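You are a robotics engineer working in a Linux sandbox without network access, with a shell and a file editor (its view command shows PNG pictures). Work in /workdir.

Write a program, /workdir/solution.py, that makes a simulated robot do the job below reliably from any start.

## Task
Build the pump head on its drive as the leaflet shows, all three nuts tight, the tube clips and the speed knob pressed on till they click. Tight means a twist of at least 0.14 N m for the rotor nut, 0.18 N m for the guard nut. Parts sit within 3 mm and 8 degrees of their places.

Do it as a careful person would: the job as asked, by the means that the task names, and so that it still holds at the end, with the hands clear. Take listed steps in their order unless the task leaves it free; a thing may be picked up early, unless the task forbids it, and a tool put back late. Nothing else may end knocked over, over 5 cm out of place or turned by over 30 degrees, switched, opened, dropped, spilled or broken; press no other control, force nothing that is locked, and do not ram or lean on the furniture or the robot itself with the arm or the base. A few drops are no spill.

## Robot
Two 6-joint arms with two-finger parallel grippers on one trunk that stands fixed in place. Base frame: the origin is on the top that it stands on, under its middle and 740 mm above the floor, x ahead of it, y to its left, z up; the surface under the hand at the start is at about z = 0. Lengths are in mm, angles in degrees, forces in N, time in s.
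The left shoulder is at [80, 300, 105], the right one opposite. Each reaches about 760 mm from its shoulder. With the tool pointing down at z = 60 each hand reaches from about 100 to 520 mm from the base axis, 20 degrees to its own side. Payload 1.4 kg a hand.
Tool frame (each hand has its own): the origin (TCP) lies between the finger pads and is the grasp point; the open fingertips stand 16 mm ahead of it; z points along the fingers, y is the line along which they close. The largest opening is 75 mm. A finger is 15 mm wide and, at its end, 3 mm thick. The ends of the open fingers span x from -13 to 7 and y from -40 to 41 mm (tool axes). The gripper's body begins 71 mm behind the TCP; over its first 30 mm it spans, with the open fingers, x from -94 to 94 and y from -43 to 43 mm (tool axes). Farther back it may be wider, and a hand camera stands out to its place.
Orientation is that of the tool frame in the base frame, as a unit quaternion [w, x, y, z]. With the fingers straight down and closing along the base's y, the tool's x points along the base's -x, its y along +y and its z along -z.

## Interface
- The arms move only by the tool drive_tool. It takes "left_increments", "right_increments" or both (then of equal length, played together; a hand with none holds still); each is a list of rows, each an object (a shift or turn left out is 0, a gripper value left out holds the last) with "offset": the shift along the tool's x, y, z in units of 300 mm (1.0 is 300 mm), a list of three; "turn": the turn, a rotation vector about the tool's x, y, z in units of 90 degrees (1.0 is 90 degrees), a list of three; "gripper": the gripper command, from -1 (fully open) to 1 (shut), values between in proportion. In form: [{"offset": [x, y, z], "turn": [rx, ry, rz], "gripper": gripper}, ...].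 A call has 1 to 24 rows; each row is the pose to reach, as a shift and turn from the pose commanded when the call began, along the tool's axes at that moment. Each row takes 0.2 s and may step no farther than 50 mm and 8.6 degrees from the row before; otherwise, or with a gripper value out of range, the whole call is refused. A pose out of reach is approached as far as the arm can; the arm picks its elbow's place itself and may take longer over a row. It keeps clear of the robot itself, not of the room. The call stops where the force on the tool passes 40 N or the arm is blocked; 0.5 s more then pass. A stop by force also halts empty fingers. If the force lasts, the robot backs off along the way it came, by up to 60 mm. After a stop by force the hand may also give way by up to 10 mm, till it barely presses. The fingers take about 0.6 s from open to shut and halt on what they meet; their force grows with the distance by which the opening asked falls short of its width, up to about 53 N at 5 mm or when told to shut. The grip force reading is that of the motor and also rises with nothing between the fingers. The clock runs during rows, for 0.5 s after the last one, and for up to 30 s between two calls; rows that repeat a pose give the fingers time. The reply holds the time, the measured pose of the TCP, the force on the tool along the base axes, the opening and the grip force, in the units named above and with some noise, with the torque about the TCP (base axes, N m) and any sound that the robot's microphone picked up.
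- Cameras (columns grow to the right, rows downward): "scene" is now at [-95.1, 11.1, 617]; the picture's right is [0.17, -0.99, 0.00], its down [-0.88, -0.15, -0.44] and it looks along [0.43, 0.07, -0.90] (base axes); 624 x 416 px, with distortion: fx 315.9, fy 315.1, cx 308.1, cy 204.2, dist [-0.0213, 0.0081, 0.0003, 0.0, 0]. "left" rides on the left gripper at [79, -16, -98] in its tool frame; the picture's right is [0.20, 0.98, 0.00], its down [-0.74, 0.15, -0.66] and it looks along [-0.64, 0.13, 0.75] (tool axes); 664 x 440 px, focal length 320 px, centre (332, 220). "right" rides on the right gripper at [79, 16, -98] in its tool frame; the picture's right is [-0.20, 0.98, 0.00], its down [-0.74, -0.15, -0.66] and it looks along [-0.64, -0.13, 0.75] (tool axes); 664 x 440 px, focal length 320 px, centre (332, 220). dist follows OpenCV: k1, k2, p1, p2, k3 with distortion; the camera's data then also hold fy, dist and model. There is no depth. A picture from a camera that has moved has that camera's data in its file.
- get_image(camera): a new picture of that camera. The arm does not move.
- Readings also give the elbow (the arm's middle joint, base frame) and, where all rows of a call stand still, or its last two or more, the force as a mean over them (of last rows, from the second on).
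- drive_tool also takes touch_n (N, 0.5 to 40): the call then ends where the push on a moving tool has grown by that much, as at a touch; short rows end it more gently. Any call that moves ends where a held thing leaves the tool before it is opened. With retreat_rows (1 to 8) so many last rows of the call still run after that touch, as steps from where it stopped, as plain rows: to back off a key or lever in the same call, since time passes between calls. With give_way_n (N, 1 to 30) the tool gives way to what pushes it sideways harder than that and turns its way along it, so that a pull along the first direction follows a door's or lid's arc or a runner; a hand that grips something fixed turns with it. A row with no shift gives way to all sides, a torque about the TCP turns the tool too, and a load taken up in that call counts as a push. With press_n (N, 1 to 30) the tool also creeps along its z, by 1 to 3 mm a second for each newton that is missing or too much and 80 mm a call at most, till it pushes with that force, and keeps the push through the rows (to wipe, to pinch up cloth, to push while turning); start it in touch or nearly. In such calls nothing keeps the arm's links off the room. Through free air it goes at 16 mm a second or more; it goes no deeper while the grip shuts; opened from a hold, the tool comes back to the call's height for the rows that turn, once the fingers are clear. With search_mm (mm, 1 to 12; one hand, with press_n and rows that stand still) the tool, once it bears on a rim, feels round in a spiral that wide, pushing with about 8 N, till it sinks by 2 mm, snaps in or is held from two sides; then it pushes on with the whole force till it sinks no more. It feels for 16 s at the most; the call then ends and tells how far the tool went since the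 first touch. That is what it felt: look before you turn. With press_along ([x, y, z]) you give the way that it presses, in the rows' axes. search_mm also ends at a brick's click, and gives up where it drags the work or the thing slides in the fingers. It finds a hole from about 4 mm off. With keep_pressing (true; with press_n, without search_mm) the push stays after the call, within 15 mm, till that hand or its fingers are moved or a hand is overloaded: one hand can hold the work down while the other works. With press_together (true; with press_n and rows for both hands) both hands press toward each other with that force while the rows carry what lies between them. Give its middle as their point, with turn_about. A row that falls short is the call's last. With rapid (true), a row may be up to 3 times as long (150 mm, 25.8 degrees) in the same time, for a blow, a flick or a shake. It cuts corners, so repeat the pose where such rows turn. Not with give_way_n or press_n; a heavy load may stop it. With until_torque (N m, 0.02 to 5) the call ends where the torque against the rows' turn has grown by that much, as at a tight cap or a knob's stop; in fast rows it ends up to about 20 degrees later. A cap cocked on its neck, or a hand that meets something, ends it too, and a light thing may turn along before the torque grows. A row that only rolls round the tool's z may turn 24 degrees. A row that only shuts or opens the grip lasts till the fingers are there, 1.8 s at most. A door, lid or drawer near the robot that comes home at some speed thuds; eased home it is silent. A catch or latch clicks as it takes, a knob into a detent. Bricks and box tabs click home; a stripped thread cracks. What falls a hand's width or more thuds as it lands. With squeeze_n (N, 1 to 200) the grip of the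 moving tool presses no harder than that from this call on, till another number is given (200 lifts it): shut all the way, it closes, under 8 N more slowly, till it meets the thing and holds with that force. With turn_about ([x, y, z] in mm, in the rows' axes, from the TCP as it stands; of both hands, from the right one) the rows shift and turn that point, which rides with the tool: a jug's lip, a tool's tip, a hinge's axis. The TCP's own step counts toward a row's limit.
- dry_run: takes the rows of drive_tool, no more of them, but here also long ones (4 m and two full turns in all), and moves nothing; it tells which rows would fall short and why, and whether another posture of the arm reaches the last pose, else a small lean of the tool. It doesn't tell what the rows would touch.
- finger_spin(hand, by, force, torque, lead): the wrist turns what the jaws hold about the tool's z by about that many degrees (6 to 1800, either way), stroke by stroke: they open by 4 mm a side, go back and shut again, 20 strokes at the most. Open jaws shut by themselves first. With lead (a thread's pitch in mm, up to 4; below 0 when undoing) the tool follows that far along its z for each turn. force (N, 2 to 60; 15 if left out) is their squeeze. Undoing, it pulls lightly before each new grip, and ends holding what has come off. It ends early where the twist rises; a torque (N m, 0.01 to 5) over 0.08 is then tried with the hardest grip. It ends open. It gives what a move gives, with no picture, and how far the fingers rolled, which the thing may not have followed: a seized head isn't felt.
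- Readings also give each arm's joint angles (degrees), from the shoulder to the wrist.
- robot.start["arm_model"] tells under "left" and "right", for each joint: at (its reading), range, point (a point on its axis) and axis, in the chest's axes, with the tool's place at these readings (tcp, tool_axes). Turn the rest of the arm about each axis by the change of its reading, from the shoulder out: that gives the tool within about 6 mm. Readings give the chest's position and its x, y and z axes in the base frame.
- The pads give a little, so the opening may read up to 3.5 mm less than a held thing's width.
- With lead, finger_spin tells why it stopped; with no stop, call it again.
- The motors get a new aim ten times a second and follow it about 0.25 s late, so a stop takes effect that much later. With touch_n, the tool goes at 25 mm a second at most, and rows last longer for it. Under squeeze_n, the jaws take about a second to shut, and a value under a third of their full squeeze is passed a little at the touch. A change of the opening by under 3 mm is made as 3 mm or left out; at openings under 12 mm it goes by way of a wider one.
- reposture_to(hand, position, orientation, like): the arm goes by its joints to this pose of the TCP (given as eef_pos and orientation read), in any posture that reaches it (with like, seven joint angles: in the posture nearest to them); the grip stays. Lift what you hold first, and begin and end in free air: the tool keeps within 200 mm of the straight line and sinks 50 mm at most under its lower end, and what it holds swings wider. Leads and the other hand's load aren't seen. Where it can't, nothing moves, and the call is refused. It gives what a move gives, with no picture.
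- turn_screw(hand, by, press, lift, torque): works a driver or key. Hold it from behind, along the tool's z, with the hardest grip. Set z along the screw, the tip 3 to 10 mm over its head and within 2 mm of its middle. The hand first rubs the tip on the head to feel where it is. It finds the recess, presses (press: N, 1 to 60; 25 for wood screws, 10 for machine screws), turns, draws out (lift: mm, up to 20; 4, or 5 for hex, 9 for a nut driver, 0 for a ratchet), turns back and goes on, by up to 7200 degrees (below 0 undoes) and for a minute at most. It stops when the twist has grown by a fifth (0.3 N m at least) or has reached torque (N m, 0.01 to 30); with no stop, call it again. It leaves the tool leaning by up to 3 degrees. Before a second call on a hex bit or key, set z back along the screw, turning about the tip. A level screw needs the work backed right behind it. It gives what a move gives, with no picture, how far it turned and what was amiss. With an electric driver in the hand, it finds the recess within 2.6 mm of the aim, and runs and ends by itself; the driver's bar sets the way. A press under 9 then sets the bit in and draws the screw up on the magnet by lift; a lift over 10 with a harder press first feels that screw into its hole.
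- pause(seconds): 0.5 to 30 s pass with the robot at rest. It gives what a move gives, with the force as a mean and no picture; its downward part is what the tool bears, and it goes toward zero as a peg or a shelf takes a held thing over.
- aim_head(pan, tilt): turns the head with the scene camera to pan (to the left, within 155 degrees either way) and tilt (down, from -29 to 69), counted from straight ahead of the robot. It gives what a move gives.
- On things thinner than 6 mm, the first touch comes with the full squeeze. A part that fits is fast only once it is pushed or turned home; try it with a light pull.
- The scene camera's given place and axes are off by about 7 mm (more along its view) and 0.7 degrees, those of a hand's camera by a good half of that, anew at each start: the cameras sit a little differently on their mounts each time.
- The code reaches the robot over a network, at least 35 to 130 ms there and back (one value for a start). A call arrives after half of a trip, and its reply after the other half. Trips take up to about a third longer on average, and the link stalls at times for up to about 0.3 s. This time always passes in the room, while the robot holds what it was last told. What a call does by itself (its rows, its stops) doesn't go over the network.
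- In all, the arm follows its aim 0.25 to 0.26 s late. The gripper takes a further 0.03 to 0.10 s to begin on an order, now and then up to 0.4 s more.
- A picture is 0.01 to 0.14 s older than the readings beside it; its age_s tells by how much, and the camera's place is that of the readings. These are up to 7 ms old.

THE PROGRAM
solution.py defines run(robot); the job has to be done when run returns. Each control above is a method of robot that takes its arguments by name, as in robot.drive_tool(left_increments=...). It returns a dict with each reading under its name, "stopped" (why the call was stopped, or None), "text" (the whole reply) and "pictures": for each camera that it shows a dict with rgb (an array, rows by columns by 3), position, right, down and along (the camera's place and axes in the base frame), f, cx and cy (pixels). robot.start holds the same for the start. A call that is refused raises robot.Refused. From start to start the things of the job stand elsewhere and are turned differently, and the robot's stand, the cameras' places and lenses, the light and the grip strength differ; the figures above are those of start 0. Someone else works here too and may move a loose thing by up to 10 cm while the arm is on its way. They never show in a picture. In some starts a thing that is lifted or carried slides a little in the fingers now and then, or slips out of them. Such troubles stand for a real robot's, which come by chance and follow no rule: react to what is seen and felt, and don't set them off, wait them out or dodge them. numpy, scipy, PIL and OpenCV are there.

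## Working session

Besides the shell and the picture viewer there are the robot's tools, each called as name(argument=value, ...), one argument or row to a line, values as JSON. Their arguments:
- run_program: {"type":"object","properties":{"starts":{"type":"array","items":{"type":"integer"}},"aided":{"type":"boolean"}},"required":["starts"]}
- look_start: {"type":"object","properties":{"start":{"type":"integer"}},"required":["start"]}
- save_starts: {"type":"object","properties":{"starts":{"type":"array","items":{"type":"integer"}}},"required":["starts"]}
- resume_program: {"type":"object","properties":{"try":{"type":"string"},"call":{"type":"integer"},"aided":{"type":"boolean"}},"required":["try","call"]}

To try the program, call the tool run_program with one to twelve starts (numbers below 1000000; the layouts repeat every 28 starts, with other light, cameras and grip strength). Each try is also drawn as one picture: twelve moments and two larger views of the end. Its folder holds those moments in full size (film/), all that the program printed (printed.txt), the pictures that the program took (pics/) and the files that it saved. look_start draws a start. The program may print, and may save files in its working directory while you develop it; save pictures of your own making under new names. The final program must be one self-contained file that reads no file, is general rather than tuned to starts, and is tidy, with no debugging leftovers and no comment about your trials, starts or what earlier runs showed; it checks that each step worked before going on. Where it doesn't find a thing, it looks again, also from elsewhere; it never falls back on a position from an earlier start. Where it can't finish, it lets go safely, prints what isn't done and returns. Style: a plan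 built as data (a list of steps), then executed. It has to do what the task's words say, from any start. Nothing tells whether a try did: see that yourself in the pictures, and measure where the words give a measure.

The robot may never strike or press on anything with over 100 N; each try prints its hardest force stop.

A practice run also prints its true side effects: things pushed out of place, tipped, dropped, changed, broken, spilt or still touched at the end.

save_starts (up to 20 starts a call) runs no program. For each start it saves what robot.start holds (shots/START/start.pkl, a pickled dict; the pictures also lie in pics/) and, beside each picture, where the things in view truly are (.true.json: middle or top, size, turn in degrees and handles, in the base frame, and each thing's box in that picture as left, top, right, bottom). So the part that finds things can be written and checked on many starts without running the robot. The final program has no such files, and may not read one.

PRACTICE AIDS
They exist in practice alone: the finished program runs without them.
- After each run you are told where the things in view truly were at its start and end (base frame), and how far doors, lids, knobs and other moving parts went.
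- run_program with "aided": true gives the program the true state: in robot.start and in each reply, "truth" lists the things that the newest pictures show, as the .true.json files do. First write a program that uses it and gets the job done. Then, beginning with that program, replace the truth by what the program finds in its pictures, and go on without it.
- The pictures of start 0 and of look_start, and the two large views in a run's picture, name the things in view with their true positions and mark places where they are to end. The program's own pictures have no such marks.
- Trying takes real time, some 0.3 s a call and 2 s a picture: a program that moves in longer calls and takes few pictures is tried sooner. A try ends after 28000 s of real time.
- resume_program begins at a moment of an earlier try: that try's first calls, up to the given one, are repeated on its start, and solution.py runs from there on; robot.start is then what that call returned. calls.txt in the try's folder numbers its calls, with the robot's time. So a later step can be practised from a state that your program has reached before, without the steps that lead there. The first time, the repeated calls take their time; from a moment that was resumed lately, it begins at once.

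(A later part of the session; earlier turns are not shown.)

```bash
cd /workdir && cat src/f_arm.py src/g_space.py
```

```text
# ---------------------------------------------------------------- the arms

class Setback(Exception):
    """An action has not worked out and is to be tried afresh."""


class DriveMoved(Setback):
    """The drive is not where it was."""


OPEN = 75.0
ROW_STEP, ROW_TURN, ROWS = 46.0, 8.0, 24
PLAY = np.array([0.09, 0.07, 0.09, 0.12, 0.12, 0.15])
COMPLIANCE = np.array([0.72, 0.72, 0.72, 5.2, 5.2, 5.2])
TYPICAL_POSTURE = np.array([0.0, 25, 10, -40, 0, 0])
ARM_ERRORS = (((1, 1, 1, 2.7, 2.7, 2.7), 0), ((0, 0.03, 0.06, 0.1, 0.35, 0), (0, 0.04, 0.1, 0.17, 0.6, 0)),
              ((7, 5, 4, 0.5, 0.5, 0.1), 0), (PLAY, 0), ((3, 3, 3, 0.4, 0.4, 0.4), 0))
PRELOAD = np.array([0.7, 1.0, 1.3, 1.2, 1.0, 1.0])


class Link:
    """The calls to the robot, and its newest readings."""

    def __init__(self, robot):
        self.robot, self.readings, self.sounds = robot, robot.start, []

    def call(self, name, **arguments):
        try:
            reply = getattr(self.robot, name)(**arguments)
        except self.robot.Refused as refusal:
            raise Setback(f"{name} was refused: {refusal}") from refusal
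        if "left_eef_pos" in reply:
            self.readings = reply
        if reply.get("heard"):
            self.sounds.append(str(reply["heard"]))
        return reply

    def picture(self, camera):
        return Picture(self.call("get_image", camera=camera)["pictures"][camera])


def paced(poses, speed):
    """Shares of a path for rows that start and end gently."""
    distances, angles = gap(poses[:-1], poses[1:])
    effort = np.r_[0, np.cumsum(np.maximum(distances / ROW_STEP, angles / ROW_TURN) + 1e-6)]
    steps = np.r_[0.5, np.ones(max(int(np.ceil(effort[-1] / speed - 0.9)), 0)), 0.4]
    return np.interp(np.cumsum(steps) / steps.sum() * effort[-1], effort, np.arange(len(poses)))


def along(path, places):
    return np.stack([np.interp(places, np.arange(len(path)), column) for column in np.transpose(path)], axis=-1)


class Arm:
    """One arm. Joint angles are those that it reads; poses are true ones, as far as the filter knows them."""

    def __init__(self, link, filter_, hand):
        self.link, self.filter, self.hand = link, filter_, hand
        self.offset, self.flex, self.base, self.play, self.mount = (filter_.add(*error) for error in ARM_ERRORS)
        self.given_mount = inv(self.read_pose()) @ Picture(link.readings["pictures"][hand]).given_pose
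        self.command, self.lag = self.read_pose(), np.zeros(6)
        self.joints = joint_angles(hand, self.command)
        self.held = self.grasp = self.taken_at = None
        self.barred = []

    def doubt(self):
        """Takes the arm's errors to be as uncertain as at first."""
        for block, (sigmas, _) in zip((self.offset, self.flex, self.base, self.play, self.mount), ARM_ERRORS):
            self.filter.renew(block, np.diag(np.square(sigmas)), self.filter.mean[block].copy())

    def reading(self, name):
        return self.link.readings[f"{self.hand}_{name}"]

    def read_pose(self):
        w, x, y, z = self.reading("orientation")
        return frame(Rotation.from_quat([x, y, z, w]).as_matrix(), self.reading("eef_pos"))

    @property
    def opening(self):
        return float(self.reading("opening"))

    @property
    def aim(self):
        """The joint angles at which the present command would come to rest in free air."""
        return joint_angles(self.hand, self.command) + self.lag

    def _error(self, joints):
        mean = self.filter.mean
        return mean[self.offset] + mean[self.play] + mean[self.flex] * gravity_torques(joints)

    def _footing(self):
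        base = shift(*arm_base(self.hand))
        return Estimate.exact(base) @ self.filter.twist(self.base) @ Estimate.exact(inv(base))

    def frames(self, joints):
        return self._footing().pose @ np.array(link_frames(self.hand, joints + self._error(joints)))

    def solve(self, poses, rounds=1):
        """The joint angles for poses; each round follows the arm's sag more closely."""
        true = joint_angles(self.hand, inv(self._footing().pose) @ poses)
        joints = true - self._error(TYPICAL_POSTURE)
        for _ in range(rounds):
            joints = true - self._error(joints)
        return joints

    def locate(self):
        frames = link_frames(self.hand, self.joints + self._error(self.joints))
        turns = np.array([adjoint(inv(frames[6]) @ frames[i])[:, 3 + JOINT_AXES[i]] for i in range(6)]).T
        slope = np.zeros((6, STATES))
        slope[:, self.offset] = slope[:, self.play] = turns
        slope[:, self.flex] = turns * gravity_torques(self.joints)
        return self._footing() @ Estimate(frames[6], slope)

    @property
    def pose(self):
        return self.frames(self.joints)[6]

    def lens(self):
        """The camera in the tool's frame."""
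        return Estimate.exact(self.given_mount) @ self.filter.twist(self.mount)

    def camera(self):
        return self.locate() @ self.lens()

    def picture(self):
        picture = self.link.picture(self.hand)
        self.joints = joint_angles(self.hand, picture.given_pose @ inv(self.given_mount))
        return picture

    def lose(self):
        thing, self.held = self.held, None
        thing.set_loose()
        return thing

    def balls(self, joints, opening, load=None):
        """Balls that fill the hand with its load, the wrist, and the forearm with the upper arm."""
        frames = self.frames(joints)
        hand = hand_balls(self.hand, opening)
        groups = [(6, hand if load is None else np.concatenate([hand, load]))] + list(LINK_BALLS.items())
        return [np.concatenate([apply(frames[link], balls[:, :3]),
                                np.broadcast_to(balls[:, 3:], frames.shape[1:-2] + (len(balls), 1))], axis=-1)
                for link, balls in groups]

    def _increments(self, poses):
        twists = to_twist(inv(self.command) @ poses)
        for before, turn in zip(twists[:, 3:], twists[1:, 3:]):
            if norm(turn) > 90 and turn @ before < 0:
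                turn *= 1 - 360 / norm(turn)
        return [{"offset": (twist[:3] / 300).tolist(), "turn": (twist[3:] / 90).tolist()} for twist in twists]

    def admits(self, rows):
        """Asks the robot whether it would let the arm through these rows, and bars the first that it wouldn't."""
        rows = np.asarray(rows)[np.unique(np.linspace(0, len(rows) - 1, ROWS).round().astype(int))]
        increments = self._increments(tool_pose(self.hand, rows - self.lag))
        objection = re.search(r"\(row (\d+): the arm would meet", self.link.call("dry_run", **{f"{self.hand}_increments": increments})["text"])
        if objection:
            self.barred.append(rows[int(objection.group(1)) - 1])
        return not objection

    def play_rows(self, rows, opening=None, **options):
        """Runs rows of joint angles; tells whether all of them ran. A row that falls short is a setback."""
        if joint_room(np.asarray(rows)).min() < -12:
            raise Setback("a move is out of the arm's reach")
        poses = tool_pose(self.hand, np.asarray(rows) - self.lag)
        for first in range(0, len(poses), ROWS):
            some = poses[first:first + ROWS]
            increments = self._increments(some)
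            if opening is not None:
                increments[0]["gripper"] = float(np.clip(1 - 2 * opening / OPEN, -1, 1))
            reply = self.link.call("drive_tool", **{f"{self.hand}_increments": increments}, **options)
            before, self.command = self.joints, some[-1]
            self.joints = joint_angles(self.hand, self.read_pose())
            self.filter.fade(self.play, 0.95 * np.exp(-np.abs(self.joints - before).max() / 15), PLAY)
            short = any("out of reach" in key for key in reply)
            if short or reply["stopped"]:
                self.command, self.lag = self.read_pose(), np.zeros(6)
            if short:
                self.barred.append(self.joints)
                raise Setback("the arm fell short of a pose")
            if self.held and "left the tool" in str(reply["stopped"]):
                raise Setback(f"the {self.lose().name} has slipped out of the fingers")
            if reply["stopped"]:
                return False
        return True

    def rows_through(self, waypoints, speed=1.0):
        """Rows from the present aim through joint angles, slowing down at each of them."""
        rows, start = [], self.aim
        for end in waypoints:
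            path = np.linspace(start, end, 40)
            rows.extend(along(path, paced(tool_pose(self.hand, path), speed)))
            start = end
        return rows

    def move(self, waypoints, opening=None, speed=1.0):
        if not self.play_rows(self.rows_through(waypoints, speed), opening):
            raise Setback("the arm met something on its way")

    def line_rows(self, goal, step):
        """Rows on the straight way from the present aim to a pose."""
        start = self.frames(self.aim)[6]
        distance, angle = gap(start, goal)
        count = int(max(distance / step, angle / (ROW_TURN * min(step / 15, 1)))) + 1
        rows = self.solve(np.array([blend(start, goal, (i + 1) / count) for i in range(count)]))
        if joint_room(rows).min() < 0:
            raise Setback("a straight move is out of the arm's reach")
        return rows

    def slide(self, goal, step=12.0, opening=None):
        if not self.play_rows(self.line_rows(goal, step), opening):
            raise Setback("the hand met something")

    def rise(self, height):
        """Goes straight up by a height, or by as much of it as is in reach."""
        poses = raised(self.pose, np.arange(3, height + 1, 3))
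        in_reach = np.cumprod(joint_room(self.solve(poses)) > 1.5).sum()
        if in_reach:
            self.slide(poses[in_reach - 1], 12)

    def pushing(self, poses, force):
        """The joint angles to aim at for the soft arm to stay at poses while it pushes down with a force."""
        joints = self.solve(poses)
        frames = link_frames(self.hand, joints)
        torques = [np.sum(np.cross(frames[6][..., :3, 3] - link[..., :3, 3], -1e-3 * force * UP) * link[..., :3, axis], axis=-1)
                   for link, axis in zip(frames, JOINT_AXES)]
        return joints + COMPLIANCE * np.stack(torques, axis=-1)

    def grip(self, opening, squeeze=200):
        self.play_rows([self.aim], opening, squeeze_n=squeeze)

    def settle(self, goal, point=(0, 0, 8), tolerance=0.5, tries=4):
        """Comes down onto a pose with the friction of every joint taken up the same way, and learns what is left."""
        joints, above = self.solve(np.array([goal, raised(goal, 7)]))
        rise = np.nan_to_num(above - joints)
        preload = np.where(rise < -0.15, -1, 1) * np.maximum(np.abs(rise), PRELOAD)
        if joint_room(joints) < 0:
            raise Setback("a pose is out of the arm's reach")
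        for _ in range(tries):
            rows = self.rows_through([joints + preload], 0.5) + [joints + preload * share for share in (0.7, 0.45, 0.2, 0)]
            if not self.play_rows(rows):
                raise Setback("the hand met something")
            miss = apply(self.pose, point) - apply(goal, point)
            good = norm(miss * (1, 1, 0.4)) < tolerance and gap(self.pose, goal)[1] < 1.5 * tolerance
            self.lag = self.lag + (self.joints - joints) * (1.0 if good else 0.85)
            if good:
                break
        return miss


# ---------------------------------------------------------------- keeping clear

FAR = 40.0
TRAVEL_MARGIN = 12.0


def robot_shape():
    shape = Shape().column(0, 0, 57, 0, 14).column(0, 0, 48, 0, 35).column(0, 0, 36, 0, 150)
    for hand in SIDE:
        shape.column(*arm_base(hand)[:2], 58, 0, 140).block(*arm_base(hand)[:2], 76, 204, 0, 3)
    return shape


ROBOT = robot_shape()
HEAD = Shape().column(0, 0, 50, 150, 560).block(-50, 0, 170, 170, 530, 700)


def ball_gaps(first, second):
    """The least gap between two sets of balls, for each of the first's leading indices."""
    distances = norm(first[..., :, None, :3] - second[..., None, :, :3], axis=-1)
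    return (distances - first[..., :, None, 3] - second[..., None, :, 3]).min(axis=(-1, -2))


def body_balls(thing):
    """Small balls on a held thing's corners, in the tool's frame."""
    corners = thing.shape.corners
    corners = corners[np.unique((corners / 5).round(), axis=0, return_index=True)[1]]
    return np.c_[apply(thing.within_parent().pose, corners), np.full(len(corners), 1.5)]


class Space:
    """The bench with the solids on it and the other arm, as one arm has to keep clear of them."""

    def __init__(self, arm, bodies, other_balls):
        self.arm, self.other_balls = arm, other_balls
        self.bodies = []
        for shape, pose in bodies + [(ROBOT, np.eye(4)), (HEAD, np.eye(4))]:
            hulls = [apply(pose, hull) for hull in shape.hulls]
            low, high = np.array([hull.min(axis=0) for hull in hulls]), np.array([hull.max(axis=0) for hull in hulls])
            self.bodies.append((moved_solids(shape.solids, pose).astype(np.float32), low, high))

    def clearance(self, balls, far=FAR):
        """The least gap between any of the balls and the bench or a solid, for each leading index."""
        flat = balls.reshape(-1, 4).astype(np.float32)
        gaps = np.minimum(flat[:, 2] - flat[:, 3], far)
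        tops, bottoms = (flat[:, :3] + flat[:, 3:] + far).T.copy(), (flat[:, :3] - flat[:, 3:] - far).T.copy()
        for solids, low, high in self.bodies:
            near = np.flatnonzero(np.all((tops > low.min(axis=0)[:, None]) & (bottoms < high.max(axis=0)[:, None]), axis=0))
            for planes, solid_low, solid_high in zip(solids, low, high) if len(near) else ():
                some = near[np.all((tops[:, near] > solid_low[:, None]) & (bottoms[:, near] < solid_high[:, None]), axis=0)]
                beyond = np.maximum(flat[some, :3] @ planes[:, :3].T + planes[:, 3], -5).max(axis=1, initial=-5)
                boxed = norm(np.maximum(np.maximum(solid_low - flat[some, :3], flat[some, :3] - solid_high), 0), axis=1)
                gaps[some] = np.minimum(gaps[some], np.where(beyond > 0, np.maximum(beyond, boxed), beyond) - flat[some, 3])
        return gaps.reshape(balls.shape[:-1]).min(axis=-1)

    def room(self, joints, opening, load=None, far=FAR):
        """The clearance of the arm at each set of joint angles; below zero where it can't be."""
        room = np.full(joints.shape[:-1], -50.0)
        fit = joint_room(joints) > 1.5
        for barred in self.arm.barred:
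            fit &= np.abs(joints - barred).max(axis=-1) > 6
        if fit.any():
            hand, upper, forearm, wrist = self.arm.balls(joints[fit], opening, load)
            fingers, palm, camera, _ = np.split(hand, np.cumsum([2 * len(FINGER_BALLS), len(PALM_BALLS), 1]), axis=1)
            coarse = np.concatenate([fingers[:, ::3], palm, wrist], axis=1)
            limits = [self.clearance(np.concatenate([hand, wrist, forearm, upper[:, 3:]], axis=1), far),
                      ball_gaps(coarse, upper) - 18, ball_gaps(camera, upper) - 5,
                      ball_gaps(np.concatenate([coarse, camera, forearm], axis=1), self.other_balls) - 25]
            room[fit] = np.min(limits, axis=0)
        return room

    def route(self, goal, opening, load=None):
        """Joint angles to pass through from the present aim to the goal."""
        start, rng = self.arm.aim, np.random.default_rng(1)
        ends = np.array([start, goal])
        end_poses = self.arm.frames(ends)[6]
        end_room = self.room(ends, opening, load)
        if end_room[1] < -3:
            raise Setback("there is no room for the arm where it is to go")

        def free(path):
            away = norm(self.arm.frames(path)[6][:, None, :3, 3] - end_poses[:, :3, 3], axis=-1)
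            wanted = np.minimum((end_room - 1.5 + 0.25 * away).min(axis=1), TRAVEL_MARGIN)
            return self.room(path, opening, load, TRAVEL_MARGIN + 1) >= wanted

        lifted = [self.arm.solve(raised(end_poses, height)) for height in (30, 70, 120)]
        drawn_in = [ends + (0, -back, bend, -10, 0, 0) for back, bend in ((12, 0), (25, 10), (40, 25), (25, -15))]
        nodes = np.concatenate(lifted + drawn_in)
        for count in (0, 40, 200):
            middles = start + (goal - start) * rng.random((count, 1)) + (0, -15, 0, -15, 0, 0)
            nodes = np.concatenate([nodes, middles + rng.normal(size=(count, 6)) * (20, 15, 20, 20, 15, 30)])
            nodes = nodes[joint_room(nodes) > 2]
            nodes = nodes[free(nodes)] if len(nodes) else nodes
            way = self._shortest(np.concatenate([ends, nodes]), free)
            if way is not None:
                return way
        raise Setback("no free way was found for the arm")

    @staticmethod
    def _shortest(nodes, free):
        """The shortest free way from the first node to the second, checking only the edges that it would use."""
        sweeps = norm((nodes[:, None] - nodes) * (7, 7, 6, 4, 3, 2.5), axis=-1)
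        costs, checked = sweeps + 60, set()
        while len(checked) < 120:
            lengths, before = dijkstra(costs, indices=0, return_predecessors=True)
            if not np.isfinite(lengths[1]):
                return None
            way = [1]
            while way[0]:
                way.insert(0, before[way[0]])
            for edge in zip(way, way[1:]):
                if edge not in checked:
                    checked.add(edge)
                    if not free(np.linspace(*nodes[list(edge)], int(sweeps[edge] / 12) + 2)).all():
                        costs[edge] = np.inf
                        break
            else:
                return nodes[way[1:]]
        return None
```

```bash
cd /workdir && cat src/j_carry.py src/m_plan.py
```

```text
# ---------------------------------------------------------------- choosing grasps

Site = namedtuple("Site", "pose heights gaps tipping cost")
Hold = namedtuple("Hold", "cost turn gap lean")
Leg = namedtuple("Leg", "arm grasp take put site skew", defaults=[0])
LIFT = (0, 5, 20, 45)
LEG_COST = 25.0
GAPS = (7, 3, 1.5)
FIRM_WIDTH = 6.0
LOWEST = np.array([(87, 0, -108, 19), (-84, 0, -46, 11), (4, 0, 12, 1.5), (-4, 0, 12, 1.5)])


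def posture_costs(arm, poses, heights):
    """Costs of tool poses that are left straight upward, from the joints' room and the bench top alone."""
    above = (apply(poses, LOWEST[:, :3])[..., 2] - LOWEST[:, 3]).min(axis=-1)
    clear, room = (above > 0.8) & (poses[..., 2, 2] < -0.3), np.zeros(above.shape)
    room[clear] = joint_room(arm.solve(raised(poses[clear], np.array([[0], [heights[-1]]])), 0)).min(axis=0)
    tilt = np.degrees(np.arctan2(-poses[..., 2, 0], -poses[..., 2, 2]))
    costs = (np.maximum(16 - room, 0) ** 2 / 25 + np.maximum(8 - room, 0) ** 2 + ((tilt - 10) / 16) ** 2
             + (np.degrees(poses[..., 2, 1]) / 8) ** 2)
    return np.where(room > 2, costs, np.inf)


def crowding_costs(space, poses, heights, opening):
    room = space.room(space.arm.solve(raised(poses[None], np.array(heights, float)[:, None])), opening, far=10)
    costs = 12 * np.exp((0.8 - room[1:].min(axis=0)) / 2) + 3 * np.exp((0.8 - room[0]) / 1.5) + 40 * np.maximum(0.5 - room.min(axis=0), 0)
    return np.where(room.min(axis=0) > -1.5, costs, np.inf)


def best_hold(space, site, turns, grasp_pose, width):
    """The best of a thing's like turns for a grasp at a site, and how far the fingers can open there."""
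    poses = site.pose @ turns @ grasp_pose
    costs = posture_costs(space.arm, poses, site.heights)
    some = np.argsort(costs)[:np.isfinite(costs).sum()]
    best = Hold(np.inf, None, 0, 0)
    for extra, gap_ in enumerate(site.gaps):
        some = some[costs[some] + 4 * extra < best.cost]
        if len(some):
            total = costs[some] + 4 * extra + crowding_costs(space, poses[some], site.heights, min(width + 2 * gap_, OPEN))
            if total.min() < best.cost:
                best = Hold(total.min(), turns[some[total.argmin()]], gap_, 0)
    return best


class CarryPlanner:
    """Finds the grasps that bring a thing from one site to another, by way of resting sites if need be.

    The last site is the seat, for which a grasp on a mere pin isn't firm enough.
    """

    def __init__(self, bench, thing, sites):
        self.kind, self.sites = thing.kind, sites
        self.spaces = [bench.space(arm, [thing], alone=True) for arm in bench.arms]
        grasps_ = self.kind.grasps
        self.own_costs = np.array([grasp.cost for grasp in grasps_], float)
        poses = np.array([grasp.pose for grasp in grasps_])
        self.costs = np.array([[posture_costs(arm, site.pose @ self.kind.turns[:, None] @ poses, site.heights).min(axis=0)
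                                for arm in bench.arms] for site in sites])
        self.costs[-1][:, [grasp.width < FIRM_WIDTH for grasp in grasps_]] = np.inf
        self.extra = np.zeros(self.costs.shape)
        for arm, shunned in thing.shunned:
            distances, angles = gap(shunned, sites[0].pose @ self.kind.turns[:, None] @ poses)
            self.extra[0, bench.arms.index(arm)] += 12 * np.exp(-(distances / 6 + angles / 15).min(axis=0))
        self.costs += self.extra
        self.holds = {}
        index = {(tuple(apply(grasp.pose, (0, 10, 0)).round(2) - grasp.pose[:3, 3].round(2)), tuple(grasp.point),
                  round(norm(grasp.pose[:3, 3] - grasp.point)), grasp.tilt): i for i, grasp in enumerate(grasps_)}
        self.leaned = {lean: np.array([index.get(key[:3] + (wrap(key[3] + lean),), i) for key, i in index.items()])
                       for lean in (0, -10, 10, -20, 20, -30, 30)}

    def _put_costs(self):
        """For each site, arm and grasp the cost of letting go there, and the lean with which the thing is let go."""
        leans = np.array(list(self.leaned))
        tipping = np.array([site.tipping for site in self.sites])[:, None, None]
        costs = np.array([np.where(abs(lean) <= tipping, self.costs[:, :, others] + abs(lean) / 5, np.inf)
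                          for lean, others in self.leaned.items()])
        return costs.min(axis=0) + self.own_costs, leans[costs.argmin(axis=0)]

    def _check(self, key):
        site, arm, index = key
        grasp = self.kind.grasps[index]
        self.holds[key] = best_hold(self.spaces[arm], self.sites[site], self.kind.turns, grasp.pose, grasp.width)
        self.costs[key] = self.holds[key].cost + self.extra[key]

    def first_leg(self):
        """The first leg of the cheapest way and that way's cost; clearances are checked only where it leads."""
        while True:
            put, leans = self._put_costs()
            count = len(self.sites)
            legs = (self.costs.reshape(count, 1, -1) + put.reshape(1, count, -1))
            weights = legs.min(axis=2) + LEG_COST + np.array([site.cost for site in self.sites])
            lengths, before = dijkstra(weights, indices=0, return_predecessors=True)
            if not np.isfinite(lengths[-1]):
                return None, np.inf
            way = [count - 1]
            while way[0]:
                way.insert(0, before[way[0]])
            keys = []
            for source, target in zip(way, way[1:]):
                arm, index = np.unravel_index(legs[source, target].argmin(), put.shape[1:])
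                lean = leans[target, arm, index]
                keys.append(((source, arm, index), (target, arm, self.leaned[lean][index]), lean))
            unchecked = [key for take, put_, _ in keys for key in (take, put_) if key not in self.holds]
            if not unchecked:
                take, put_, lean = keys[0]
                return Leg(self.spaces[take[1]].arm, take[2], self.holds[take], self.holds[put_]._replace(lean=lean),
                           self.sites[put_[0]]), lengths[-1]
            for key in unchecked:
                self._check(key)


def resting_sites(bench, thing):
    """Free places among the things where a thing may be put down to be grasped afresh, in each way that it can rest."""
    def cells(points):
        return cv2.convexHull(np.int32((points - GRID[0, 0])[:, 1::-1] / CELL))

    standing = hulls_of([(other.shape, other.pose) for other in bench.placed() if other.name != "rack"] + [(ROBOT, np.eye(4))])
    floor = cv2.fillConvexPoly(np.zeros(GRID.shape[:2], np.uint8), cells(np.concatenate(standing)), 1)
    floor = cv2.dilate(floor, np.ones((21, 21)))
    for hull in hulls_of(bench.bodies([thing]) + [(ROBOT, np.eye(4))]):
        if hull[:, 2].min() < 100:
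            cv2.fillConvexPoly(floor, cells(hull), 0)
    room = np.where(GRID[..., 0] > 110, CELL * cv2.distanceTransform(floor, cv2.DIST_L2, 5) - thing.shape.radius, 0)
    left, right = (norm(GRID - arm_base(hand) * (1, 1, 0), axis=-1) for hand in SIDE)
    cramped = np.maximum(200 - np.minimum(np.minimum(left, right), norm(GRID, axis=-1) + 30), 0)
    sites = []
    for reaches in (left, right, np.maximum(left, right) - 90, np.maximum(left, right) - 90):
        costs = np.where(room > 12, np.abs(reaches - 270) / 15 + np.maximum(70 - room, 0) / 6 + cramped / 3, np.inf)
        if np.isfinite(costs.min()):
            spot = GRID[np.unravel_index(costs.argmin(), costs.shape)]
            room = np.where(norm(GRID - spot, axis=-1) < 60, 0, room)
            sites += [Site(shift(*spot) @ rot_z(yaw) @ resting(thing.shape, rest.turn), LIFT, GAPS, rest.tipping, rest.cost)
                      for rest in thing.kind.rests if rest.cost is not None for yaw in np.arange(0, max(rest.period, 1), 30)]
    return sites


def present_hold(space, site):
    """The best way to bring the held thing to a site, as it now sits in the fingers."""
    arm = space.arm
    return best_hold(space, site, arm.held.kind.turns, inv(arm.held.within_parent().pose), arm.grasp.width)


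def unloading(bench, leg):
    """A leg that ends on the best resting site instead, for a grasp that has not come out as planned."""
    space = bench.space(leg.arm, alone=True)
    legs = [leg._replace(put=present_hold(space, site), site=site) for site in resting_sites(bench, leg.arm.held)]
    legs = [leg for leg in legs if np.isfinite(leg.put.cost)]
    if not legs:
        raise Setback(f"there is no place to put the {leg.arm.held.name} down")
    return min(legs, key=lambda leg: leg.put.cost + leg.site.cost)


def skewed(thing, skew):
    """A thing's pose after a turn on the spot."""
    return shift(*thing.centre) @ rot_z(skew) @ shift(*-thing.centre) @ thing.pose


def next_leg(bench, thing, end):
    """The first leg of the best way to a site. As a last resort the fingers come askew and turn the thing as they shut."""
    def plan(skew, rests):
        start = Site(skewed(thing, skew), LIFT, (5 + abs(skew) / 5,) if skew else GAPS, 0, 0)
        leg, cost = CarryPlanner(bench, thing, [start, *rests, end]).first_leg()
        return cost + 1.5 * abs(skew), leg and leg._replace(skew=skew)

    best = plan(0, [])
    if best[0] > 2 * LEG_COST + 8:
        rests = resting_sites(bench, thing)
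        for skew in (0, 20, -20, 40, -40):
            if not skew or best[0] > 5 * LEG_COST + abs(skew):
                best = min(best, plan(skew, rests), key=lambda option: option[0])
    note("cost", np.round(best[0]))
    return best[1]


# ---------------------------------------------------------------- the plan

Step = namedtuple("Step", "part kind parent pose entry rest finish")
PLAN = [
    Step("rotor", "rotor", "drive", shift(*SHAFT, DECK), 47, 0, None),
    *[Step(f"roller {number}", "roller", "rotor", shift(i * PIN_SPAN, j * PIN_SPAN, ROLLER_SEAT), 26, 0, None)
      for number, (i, j) in enumerate(QUARTERS, 1)],
    Step("plate", "plate", "rotor", shift(0, 0, 27), 20, 0, None),
    Step("rotor nut", "brass nut", "drive", shift(*SHAFT, 90), 12, 6, screw_down),
    Step("track", "track", "drive", shift(*SHAFT, DECK), 58, 0, None),
    Step("blue clip", "blue clip", "drive", shift(SHAFT[0] - SOCKET_SPAN, SOCKET_Y, 56.3), 9, 2, press_home),
    Step("red clip", "red clip", "drive", shift(SHAFT[0] + SOCKET_SPAN, SOCKET_Y, 56.3), 9, 2, press_home),
    Step("guard", "guard", "drive", shift(*SHAFT, 92), 21, 0, None),
    Step("guard nut 1", "black nut", "drive", shift(SHAFT[0] - POST_SPAN, SHAFT[1], 100), 13, 6, screw_down),
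    Step("guard nut 2", "black nut", "drive", shift(SHAFT[0] + POST_SPAN, SHAFT[1], 100), 13, 6, screw_down),
    Step("knob", "knob", "drive", shift(*STUB, DECK), 13, 2, press_home),
]
PARTS = [(step.part, step.kind) for step in PLAN]
ATTEMPTS = 12


def do_step(bench, step):
    thing, seat = bench.named(step.part), Seat(bench.named(step.parent), step.pose, step.entry)
    if thing.parent is not seat.parent:
        bench.link.sounds.clear()
        lay_on(bench, thing, seat, step.rest)
    if step.finish:
        step.finish(bench, thing, seat)


def persist(bench, step):
    """Does a step. After a setback it frees the hands and, if need be, gets its bearings afresh."""
    lost = not bench.drive.known
    for attempt in range(ATTEMPTS):
        try:
            if attempt:
                free_hands(bench)
            if lost:
                get_bearings(bench)
                lost = False
            do_step(bench, step)
            return True
        except Exception as setback:
            print(f"{step.part}: {setback}")
            note("SETBACK", setback, "" if isinstance(setback, Setback) else traceback.format_exc())
            lost = lost or isinstance(setback, DriveMoved) or attempt % 5 == 2
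    return False


def withdraw(bench):
    """Lets go of everything and parks the arms."""
    for _ in range(3):
        try:
            free_hands(bench)
            for arm in bench.arms:
                bench.travel(arm, parked(arm), OPEN)
            return
        except Exception as setback:
            print(f"withdrawing: {setback}")


def run(robot):
    bench, left = Bench(robot, PARTS), list(PLAN)
    while left and persist(bench, left[0]):
        print(f"{left.pop(0).part}: done")
        checkpoint(str(len(left)))
    withdraw(bench)
    print("Not done: " + ", ".join(step.part for step in left) if left else "The pump head is built.")
```

```bash
cd /workdir && sed -n 1,270p src/k_skills.py
```

```text
# ---------------------------------------------------------------- taking and putting

Seat = namedtuple("Seat", "parent pose entry")


def seat_pose(seat, height=0.0):
    return raised(seat.parent.pose @ seat.pose, height)


def seat_site(seat):
    return Site(seat_pose(seat), (3, 8, seat.entry / 2 + 8, seat.entry + 17), (3, 1.5), 0, 0)


def height_over(thing, seat):
    return thing.pose[2, 3] - seat_pose(seat)[2, 3]


def get_bearings(bench):
    """Finds what stands on the bench, and learns each arm's errors by looking at the drive from several sides."""
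    for arm in bench.arms:
        arm.doubt()
        if not bench.drive.known and not np.allclose(arm.joints, parked(arm), atol=10):
            bench.see_fingers(bench.shoot(arm))
            arm.move([np.r_[arm.aim[0], parked(arm)[1:]], parked(arm)], OPEN)
    bench.link.call("aim_head", pan=0, tilt=55)
    bench.link.call("pause", seconds=1)
    bench.hunt(bench.drive)
    for arm in bench.arms:
        earlier, middle = [], apply(bench.drive.pose, [(-10, 0, DECK + 5)])
        for distance in (280, 240, 200, 220):
            shot = bench.shoot(bench.go_to_view(middle, distance, earlier, [arm], [bench.drive]))
            if not bench.see(shot, bench.drive):
                raise DriveMoved("the drive is not where it was seen")
            bench.see_fingers(shot)
            bench.see_fixtures(shot, [bench.drive])
    bench.survey()


def inspect(bench, thing):
    """Looks at a loose thing from close by until it is clear how it lies, and at what lies around it."""
    earlier, doubts = [], 0
    for _ in range(18):
        if not thing.known:
            bench.hunt(thing)
            earlier, doubts = [], 0
        try:
            shot = bench.view(thing, 150 + 1.2 * thing.shape.radius, earlier)
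        except Setback:
            bench.refute(thing)
            continue
        bench.see_fixtures(shot)
        verdict = bench.identify(shot, thing, 6 + 2.5 * doubts)
        if verdict:
            for other in bench.things[len(FIXTURES):]:
                if other.known and not other.seen_close and norm(other.centre - thing.centre) < 130:
                    bench.identify(shot, other, 6)
            return
        doubts += 1 if verdict is None else 2
        if doubts >= 5 and thing.known:
            bench.refute(thing)
    raise Setback(f"the {thing.name} was not found")


def close_in(bench, arm, aim, things, over, tolerance):
    """Brings a hand down on the pose that aim() gives, after looks at the things from just over it."""
    if not arm.admits(arm.line_rows(aim(), 10)):
        raise Setback("the robot's own body is in the arm's way")
    for attempt in range(3):
        arm.settle(raised(aim(), over), tolerance=tolerance if attempt else 2.5, tries=3)
        for thing, seen in bench.look(arm, things).items():
            if seen is False:
                raise Setback(f"the {thing.name} has moved")
        if norm((arm.pose - aim())[:2, 3]) < 2.5 * tolerance:
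            break
    goal = aim()
    if norm((arm.pose - goal)[:2, 3]) > tolerance:
        arm.settle(raised(goal, over), tolerance=0.7 * tolerance, tries=3)
    arm.slide(goal, 6)
    beyond = 0.0
    while arm.pose[2, 3] - goal[2, 3] > 0.8 and beyond < 6:
        beyond += min(arm.pose[2, 3] - goal[2, 3], 3)
        arm.slide(raised(goal, -beyond), 3)
        if arm.reading("force")[2] > 3:
            break
    note("closed in", to_twist(inv(goal) @ arm.pose), arm.reading("force"))
    if arm.pose[2, 3] - goal[2, 3] > 3:
        raise Setback(f"the fingers came down on something near the {things[-1].name}")
    return goal


def take(bench, thing, leg):
    """Grasps a thing, lifts it and makes sure how it sits in the fingers."""
    arm, grasp = leg.arm, thing.kind.grasps[leg.grasp]
    thing.relabel(leg.take.turn)
    goal, opening = skewed(thing, leg.skew) @ grasp.pose, min(grasp.width + 2 * leg.take.gap, OPEN)
    thing.shunned.append((arm, goal))
    over = np.clip(apply(thing.pose, thing.shape.corners)[:, 2].max() + 5 - apply(goal, (0, 0, 14))[2], 12, 30)
    bench.travel(arm, arm.solve(raised(goal, LIFT[-1])), opening)
    goal = close_in(bench, arm, lambda: skewed(thing, leg.skew) @ grasp.pose, [thing], over, 0.6 + leg.take.gap / 7)
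    arm.grip(0, thing.kind.squeeze)
    jammed = leg.skew and 0.8 < arm.opening - grasp.width < opening - grasp.width - 1
    if leg.skew:
        thing.put(skewed(thing, leg.skew * (0.3 if jammed else 1)), (1.5, 1.5, 0.5, 1, 1, abs(leg.skew) / 3))
    thing.hand_to(arm)
    arm.held, arm.grasp, arm.taken_at = thing, grasp._replace(width=arm.opening) if jammed else grasp, goal
    if not holds(arm):
        let_go(arm, None, leg.take.gap)
        thing.distrust()
        raise Setback(f"the fingers have not closed on the {thing.name}")
    thing.loosen((0.6, 4, 0.6, 3, 1, 3), grasp.point)
    if not leg.skew:
        thing.pin(inv(grasp.pose), (50, 0.3, 50, 0.7, 50, 0.7), grasp.point)
    arm.rise(LIFT[-1])
    check_hold(bench, arm)


def holds(arm):
    return -4.5 < arm.opening - arm.grasp.width < 2.5


def check_hold(bench, arm, things=(), watcher=None):
    """Looks how the held thing sits in the fingers, and at other things; a watching hand's camera helps."""
    if watcher:
        shots = [bench.shoot(arm), bench.shoot(watcher)]
        seen = {**bench.see_all(shots, things), arm.held: bench.see_twice(shots, arm.held)}
    else:
        seen = bench.look(arm, [arm.held, *things])
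    if not holds(arm) or seen[arm.held] is False:
        raise Setback(f"the {arm.held.name} has slipped")
    for thing in things:
        if seen[thing] is False:
            raise Setback(f"the {thing.name} has moved")


def let_go(arm, parent, gap_=3):
    arm.held.hand_to(parent)
    arm.held = None
    arm.grip(min(max(arm.grasp.width, arm.opening) + 2 * gap_, OPEN))
    arm.rise(LIFT[-1])


def carrying(arm, pose):
    """The tool's pose that puts the held thing at a pose."""
    return pose @ inv(arm.held.within_parent().pose)


def set_down(bench, arm, goal, floor, gap_):
    """Puts the held thing on a surface with the hand over a pose, and lets it find its rest."""
    thing = arm.held
    lowest = apply(goal @ thing.within_parent().pose, thing.shape.corners)[:, 2].min()
    goal = raised(goal, max(floor - lowest, floor + 1 - apply(goal, LOWEST[2:, :3])[:, 2].min()))
    bench.travel(arm, arm.solve(raised(goal, LIFT[-1])))
    arm.settle(raised(goal, 12), tolerance=1.5, tries=2)
    arm.slide(raised(goal, -1), 4)
    note("set down", to_twist(inv(goal) @ arm.pose), arm.reading("force"))
    let_go(arm, None, gap_)
    thing.loosen((4, 4, 1, 3, 3, 5))
    thing.set_loose()


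def rest_goal(leg):
    """The tool's pose that puts the held thing on a resting site, leaning if the hand can't tilt far enough."""
    rest = leg.site.pose @ leg.put.turn
    goal = carrying(leg.arm, rest)
    pivot = apply(inv(goal) @ rest, leg.arm.grasp.point)
    return goal @ shift(*pivot) @ rot_y(-leg.put.lean) @ shift(*-pivot)


def fetch(bench, thing, seat):
    """Gets a thing into a hand with a grasp that reaches its seat."""
    for _ in range(6):
        inspect(bench, thing)
        end = seat_site(seat)
        leg = next_leg(bench, thing, end)
        if leg is None:
            break
        note("leg", leg.arm.hand, thing.kind.grasps[leg.grasp][1:], leg.skew, leg.take.gap, leg.put.lean, leg.site.pose[:3, 3])
        take(bench, thing, leg)
        if leg.site is end and np.isfinite(present_hold(bench.space(leg.arm, alone=True), end).cost):
            return leg.arm
        if leg.site is end or joint_room(leg.arm.solve(raised(rest_goal(leg), np.array(LIFT)))).min() < 1.5:
            leg = unloading(bench, leg)
        set_down(bench, leg.arm, rest_goal(leg), 0, leg.put.gap)
    raise Setback(f"no grasp brings the {thing.name} to its seat")


def free_hands(bench):
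    """Gets the hands empty and clear after a setback; what is still held goes back where it was taken."""
    for arm in bench.arms:
        thing = arm.held
        if thing:
            arm.grip(0, thing.kind.squeeze)
        if thing and arm.opening > 1.5:
            arm.rise(70)
            set_down(bench, arm, arm.taken_at, apply(arm.taken_at @ inv(arm.grasp.pose), thing.shape.corners)[:, 2].min(), 5)
        elif not np.allclose(arm.joints, parked(arm), atol=10):
            if thing:
                arm.lose()
            if arm.reading("finger_force") > 3 and arm.opening > 1.5:
                arm.grip(min(arm.opening + 8, OPEN))
            arm.rise(30)


# ---------------------------------------------------------------- laying on

SEARCH = [(0, 0), (-1.2, 0), (0, 0), (1.2, 0), (-0.6, 1.0), (-0.6, -1.0), (-2.4, 0), (2.4, 0)]
SLACK_SEATED = (2, 2, 5, 4, 4, 5)


def post_watcher(bench, watcher, thing, earlier):
    """Has the free hand look from the side at what the other holds, as one camera can't tell how far away it is."""
    try:
        bench.go_to_view(thing.outposts, 260, earlier, [watcher], [thing])
    except Setback:
        return None
    return watcher


def engage(bench, arm, seat):
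    """Brings the held thing over its seat and a little way on. Gives the seat in the like turn that it has chosen."""
    thing = arm.held
    seat = seat._replace(pose=seat.pose @ present_hold(bench.space(arm, alone=True), seat_site(seat)).turn)
    watcher, earlier, beneath = None, [], [bench.drive, seat.parent]

    def hover(pose, tolerance):
        arm.settle(carrying(arm, pose), thing.within_parent().pose[:3, 3], tolerance)
        check_hold(bench, arm, beneath, watcher)

    bench.travel(arm, arm.solve(carrying(arm, seat_pose(seat, seat.entry + 16))))
    for attempt, (ahead, aside) in enumerate(SEARCH):
        if attempt % 3 == (0 if thing.small else 1):
            watcher = post_watcher(bench, bench.other(arm), thing, earlier) or watcher
        if attempt % 3 == 0:
            hover(seat_pose(seat, seat.entry + 10), 1.5)
        offset = shift(*(-unit(arm.pose[:3, 0] * (1, 1, 0)) * ahead + unit(arm.pose[:3, 1] * (1, 1, 0)) * aside))
        for _ in range(4):
            hover(offset @ seat_pose(seat, seat.entry + 4), 0.45)
            miss = to_twist(inv(offset @ seat_pose(seat, seat.entry + 4)) @ thing.pose)
            note("miss", miss)
            if norm(miss[:2]) < 0.6 and norm(miss[3:]) < 1.2:
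                break
        arm.slide(carrying(arm, offset @ seat_pose(seat, seat.entry - 8)), 3)
        for radius in (0, 2, 4):
            wiggle(arm, radius, 0)
            note("down", radius, to_twist(inv(seat_pose(seat, seat.entry)) @ thing.pose), arm.reading("force"))
            if height_over(thing, seat) < seat.entry - 4:
                bench.travel(bench.other(arm), parked(bench.other(arm)))
                return seat
        arm.slide(carrying(arm, seat_pose(seat, seat.entry + 10)), 8)
    raise Setback(f"the {thing.name} did not go onto its seat")


def wiggle(arm, radius, twist):
    """Circles the command and twists it to and fro about the held thing's axis, keeping the push."""
    if radius:
        pivot, aim = shift(*arm.held.pose[:3, 3]), arm.frames(arm.aim)[6]
        turns = np.radians(np.arange(1, 13) * 60)
        swell = np.minimum(np.arange(1, 13) / 2, 1) * np.minimum(np.arange(11, -1, -1) / 4, 1)
        circling = shift(radius * swell * np.cos(turns), radius * swell * np.sin(turns), 0)
        rows = arm.solve(circling @ pivot @ rot_z(twist * swell * np.sin(turns * 0.75)) @ inv(pivot) @ aim)
        if joint_room(rows).min() > 0:
            arm.play_rows(rows)


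def sink(arm, seat, rest):
    """Lowers a thing that has gone onto its seat, down to the height at which it comes to rest or as far as it goes."""
    thing, stuck = arm.held, 0
    while stuck < 4:
```

```bash
cd /workdir && sed -n 270,510p src/k_skills.py
```

```text
    while stuck < 4:
        goal = max(height_over(thing, seat) - 15, rest - 3 - 2 * stuck)
        arm.slide(carrying(arm, seat_pose(seat, goal)), 5)
        note("sink", round(goal, 1), to_twist(inv(seat_pose(seat)) @ thing.pose), arm.reading("force"))
        if height_over(thing, seat) < rest + 2.2:
            return
        if height_over(thing, seat) > goal + 5:
            stuck += 1
            wiggle(arm, 1.5, 2.5 * stuck)
    arm.slide(arm.pose, 5)


def misfit(thing, seat):
    """How far a thing lies beside its seat and over it, and by how much it is turned from the nearest like turn."""
    pose = inv(seat_pose(seat)) @ thing.pose
    turned = angle_between(pose[:3, 2] * np.sign(pose[2, 2]), UP) if len(thing.kind.turns) > 4 else gap(thing.kind.turns, pose)[1].min()
    centre = apply(pose, thing.shape.centre) - thing.shape.centre
    return norm(centre[:2]), centre[2], turned


def confirm(bench, arm, thing, seat, highest):
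    """Makes sure by sight that a thing sits on its seat, no higher than given; if not, it counts as loose again."""
    earlier = []
    for attempt in range(3):
        shot = bench.view(thing, 170, earlier, [arm]) if attempt else bench.shoot(arm)
        for beneath in dict.fromkeys([bench.drive, seat.parent]):
            bench.see(shot, beneath)
        if bench.see(shot, thing, [SLACK_SEATED]):
            aside, over, turned = misfit(thing, seat)
            note("misfit", thing.name, np.array([aside, over, turned]))
            if aside < 2.3 and -2.5 < over < highest and turned < 6:
                return
    thing.set_loose()
    raise Setback(f"the {thing.name} does not sit on its seat")


def lay_on(bench, thing, seat, rest):
    """Fetches a thing and lays it on its seat, on which it comes to rest at a height."""
    arm = fetch(bench, thing, seat)
    seat = engage(bench, arm, seat)
    sink(arm, seat, rest)
    drop = max(height_over(thing, seat) - rest - 2, 0)
    let_go(arm, seat.parent)
    thing.loosen((1, 1, 2 + drop, 2, 2, 2))
    thing.pin(raised(seat.pose, rest), (0.25, 0.25, 1 + rest / 3 + drop, 0.4, 0.4, 3))
    confirm(bench, arm, thing, seat, rest + 2)
    if not rest:
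        turned = heading((inv(seat.pose) @ thing.within_parent().pose)[:3, 0])
        thing.put(seat.pose @ rot_z(turned), (0.4, 0.4, 0.2, 0.2, 0.2, 1.5), seat.parent)


# ---------------------------------------------------------------- pressing home

PRESS_OPENING, PRESS_FORCES = 8.0, (8, 14, 19, 24, 29, 34)


def press_pose(thing, bearing, tilt):
    """The tool's pose with the lowest edges of the fingertips on the middle of a thing's top."""
    top = apply(thing.pose, (0, 0, thing.shape.corners[:, 2].max()))
    return shift(*top) @ pointing(bearing, tilt) @ shift(-np.clip(0.5 * tilt, -6, 6), 0, -13.7)


def press_home(bench, thing, seat):
    """Pushes on a thing's top with the fingertips, harder and harder, till it clicks."""
    options = []
    across = (-30, -15, 0, 15, 30, 150, 165, 180, 195, 210) if "clip" in thing.name else range(0, 360, 15)
    bearings = heading(thing.pose[:3, 1]) + np.array(across)
    for arm, tilt in itertools.product(bench.arms, (0, -10, 10, 20, 30, 40)):
        poses = press_pose(thing, bearings, tilt)
        costs = posture_costs(arm, poses, (25,)) + crowding_costs(bench.space(arm, [thing], alone=True), poses, (-3, 5, 25), PRESS_OPENING)
        pushing = arm.pushing(poses, PRESS_FORCES[-1])
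        costs += np.where(joint_room(pushing) > 2, norm(np.nan_to_num(pushing - arm.solve(poses))[:, 3:], axis=1) / 3 + abs(tilt) / 8, np.inf)
        options.append((costs.min(), arm, bearings[costs.argmin()], tilt))
    cost, arm, bearing, tilt = min(options, key=lambda option: option[0])
    note("press with", arm.hand, round(bearing), tilt, round(cost, 1))
    if not np.isfinite(cost):
        raise Setback(f"the hands have no room to press the {thing.name}")
    bench.travel(arm, arm.solve(raised(press_pose(thing, bearing, tilt), 25)), PRESS_OPENING)
    goal = close_in(bench, arm, lambda: press_pose(thing, bearing, tilt), [bench.drive, thing], 8, 0.8)
    for force in PRESS_FORCES:
        sunk = raised(goal, min(arm.pose[2, 3] - goal[2, 3], 0))
        free = arm.play_rows(np.linspace(arm.aim, arm.pushing(sunk, force), 5)[[1, 2, 3, 4, 4]])
        note("pressed", force, to_twist(shift(*-goal[:3, 3]) @ arm.pose @ inv(goal) @ shift(*goal[:3, 3])), arm.reading("force"), bench.link.sounds)
        if not free or clicked(bench):
            break
    arm.play_rows(np.linspace(arm.aim, arm.solve(raised(goal, 6)), 6)[1:])
    arm.rise(20)
    thing.loosen((0.3, 0.3, 2, 0.5, 0.5, 0.5))
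    confirm(bench, arm, thing, seat, 2 if clicked(bench) else seat.entry)
    if not clicked(bench):
        raise Setback(f"the {thing.name} has not clicked")


def clicked(bench):
    return any("snap" in sound or "click" in sound for sound in bench.link.sounds)


# ---------------------------------------------------------------- screwing down

Sweep = namedtuple("Sweep", "arm tilt bearings")
PITCH, NUT_OPENING = 1.0, 40.0
LIGHT_GRIP, FIRM_GRIP, HARDEST_GRIP = 10, 25, 200
TIGHT_READING = 0.42


def nut_grip(nut_pose, bearings, tilt):
    return shift(*apply(nut_pose, (0, 0, 11.5))) @ pointing(bearings, tilt) @ shift(0, 0, -8)


def best_sweep(bench, nut, seat):
    """The arm, the tilt and the bearings, in clockwise order, that turn a nut farthest in one stroke."""
    bearings, best = np.arange(350, -360, -10.0), (0, None)
    for arm in bench.arms:
        space = bench.space(arm, [nut], alone=True)
        for tilt in (0, 10, -10, 20, 30):
            joints = arm.solve(raised(nut_grip(seat_pose(seat), bearings, tilt), np.array([[0], [8], [32]])))
            fit = (joint_room(joints[:2]).min(axis=0) > 6) & (space.room(joints[0], NUT_OPENING + 2, far=6) > 2)
            for good, run in itertools.groupby(range(len(bearings)), fit.__getitem__):
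                run = list(run)
                if good and joint_room(joints[2, run]).max() > 4:
                    best = max(best, (len(run) - abs(tilt) / 4, Sweep(arm, tilt, bearings[run])), key=lambda option: option[0])
    if best[0] < 3:
        raise Setback(f"the hands have no room to turn the {nut.name}")
    return best[1]


class Spanner:
    """A hand that turns a nut on its post, stroke by stroke."""

    def __init__(self, bench, nut, seat):
        self.bench, self.nut, self.seat = bench, nut, seat
        self.arm, self.tilt, bearings = best_sweep(bench, nut, seat)
        self.first, self.last = bearings[0], bearings[-1]
        self.clear = bearings[joint_room(self.arm.solve(self.pose(bearings, 32))).clip(max=12).argmax()]
        note("sweep", self.arm.hand, self.tilt, self.first, self.last, self.clear)

    def pose(self, bearing, height):
        return raised(nut_grip(seat_pose(self.seat), bearing, self.tilt), height)

    @property
    def height(self):
        return height_over(self.nut, self.seat)

    @property
    def bearing(self):
        middle = (self.first + self.last) / 2
        return middle + wrap(heading(self.arm.pose[:3, 1]) - 90 - middle)

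    def arrive(self):
        self.bench.travel(self.arm, self.arm.solve(self.pose(self.clear, 32)), NUT_OPENING)
        close_in(self.bench, self.arm, lambda: self.pose(self.clear, self.height), [self.bench.drive, self.nut], 14, 0.8)

    def swing(self, end, step, push=0.0, **options):
        """Turns the hand about the post to a bearing; with a push it follows the thread. Tells whether it got there."""
        start = self.bearing
        bearings = np.linspace(start, end, int(abs(end - start) / step) + 2)[1:]
        heights = np.maximum(self.height + bool(push) * PITCH * (bearings - start) / 360, 0) - push
        return self.arm.play_rows(self.arm.solve(self.pose(bearings, heights)), rapid=True, **options)

    def take_grip(self, bearing, squeeze):
        if not self.swing(bearing, 15):
            raise Setback("the hand met something")
        self.arm.grip(0, squeeze)
        if not 20 < self.arm.opening < 30:
            raise Setback(f"the fingers have not closed on the {self.nut.name}")

    def release(self):
        """Lets go, and looks how far down the nut is."""
        self.arm.grip(NUT_OPENING)
        self.nut.loosen((0.1, 0.1, 0.6, 0.1, 0.1, 0.1))
        if self.bench.look(self.arm, [self.bench.drive, self.nut])[self.nut] is False:
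            raise Setback(f"the {self.nut.name} is not where it was")
        note("height", round(self.height, 2))

    def stroke(self, start, end, squeeze):
        """Turns the nut from one bearing toward another, and gives the turn."""
        self.take_grip(start, squeeze)
        start = self.bearing
        self.swing(end, 15, 1.5, until_torque=0.25)
        turned = start - self.bearing
        note("stroke", round(turned), self.arm.reading("wrist_torque"), self.arm.reading("force"), self.arm.opening)
        self.release()
        return turned

    def run_down(self):
        """Spins the nut till it is near its seat. If it doesn't follow the thread, it is backed off and gripped harder."""
        stroke_lead = PITCH * (self.first - self.last) / 360
        for squeeze in (LIGHT_GRIP, FIRM_GRIP, FIRM_GRIP):
            lowest, idle = self.height, 0
            while idle < 1.5 * PITCH / stroke_lead + 1:
                if self.height < stroke_lead + 0.3:
                    return
                self.stroke(self.first, self.last, squeeze)
                lowest, idle = (self.height, 0) if self.height < lowest - 0.5 * PITCH else (lowest, idle + 1)
            if self.height < 2:
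                return
            self.stroke(self.last, self.first, FIRM_GRIP)
        raise Setback(f"the {self.nut.name} does not follow its thread")

    def creep(self):
        """Turns on in small steps while the nut resists. Tells whether the twist has shown it to be tight."""
        start = self.bearing
        for bearing in np.arange(start - 2, max(start - 40, self.last - 3), -2):
            self.arm.play_rows(self.arm.solve(self.pose(np.full(3, bearing), self.height)))
            twist = self.arm.reading("wrist_torque")[2]
            note("creep", round(start - bearing), round(start - self.bearing, 1), twist)
            if twist >= TIGHT_READING:
                return True
        return False

    def tighten(self):
        """Turns the nut slowly with the hardest grip till it is tight."""
        for _ in range(int(1200 / (self.first - self.last)) + 3):
            self.take_grip(self.first, HARDEST_GRIP)
            tight = False
            while not tight and self.bearing > self.last + 4 and not self.swing(self.last, 6, 1.5, until_torque=0.15):
                tight = self.creep()
            self.release()
            if tight:
                return
        raise Setback(f"the {self.nut.name} has not come tight")

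    def leave(self):
        self.swing(self.clear, 15)
        self.arm.rise(30)


def screw_down(bench, nut, seat):
    """Runs a nut down its thread and tightens it."""
    spanner = Spanner(bench, nut, seat)
    spanner.arrive()
    spanner.run_down()
    spanner.tighten()
    spanner.leave()
    if spanner.height > 1.5:
        raise Setback(f"the {nut.name} is tight before it has reached its seat")
```

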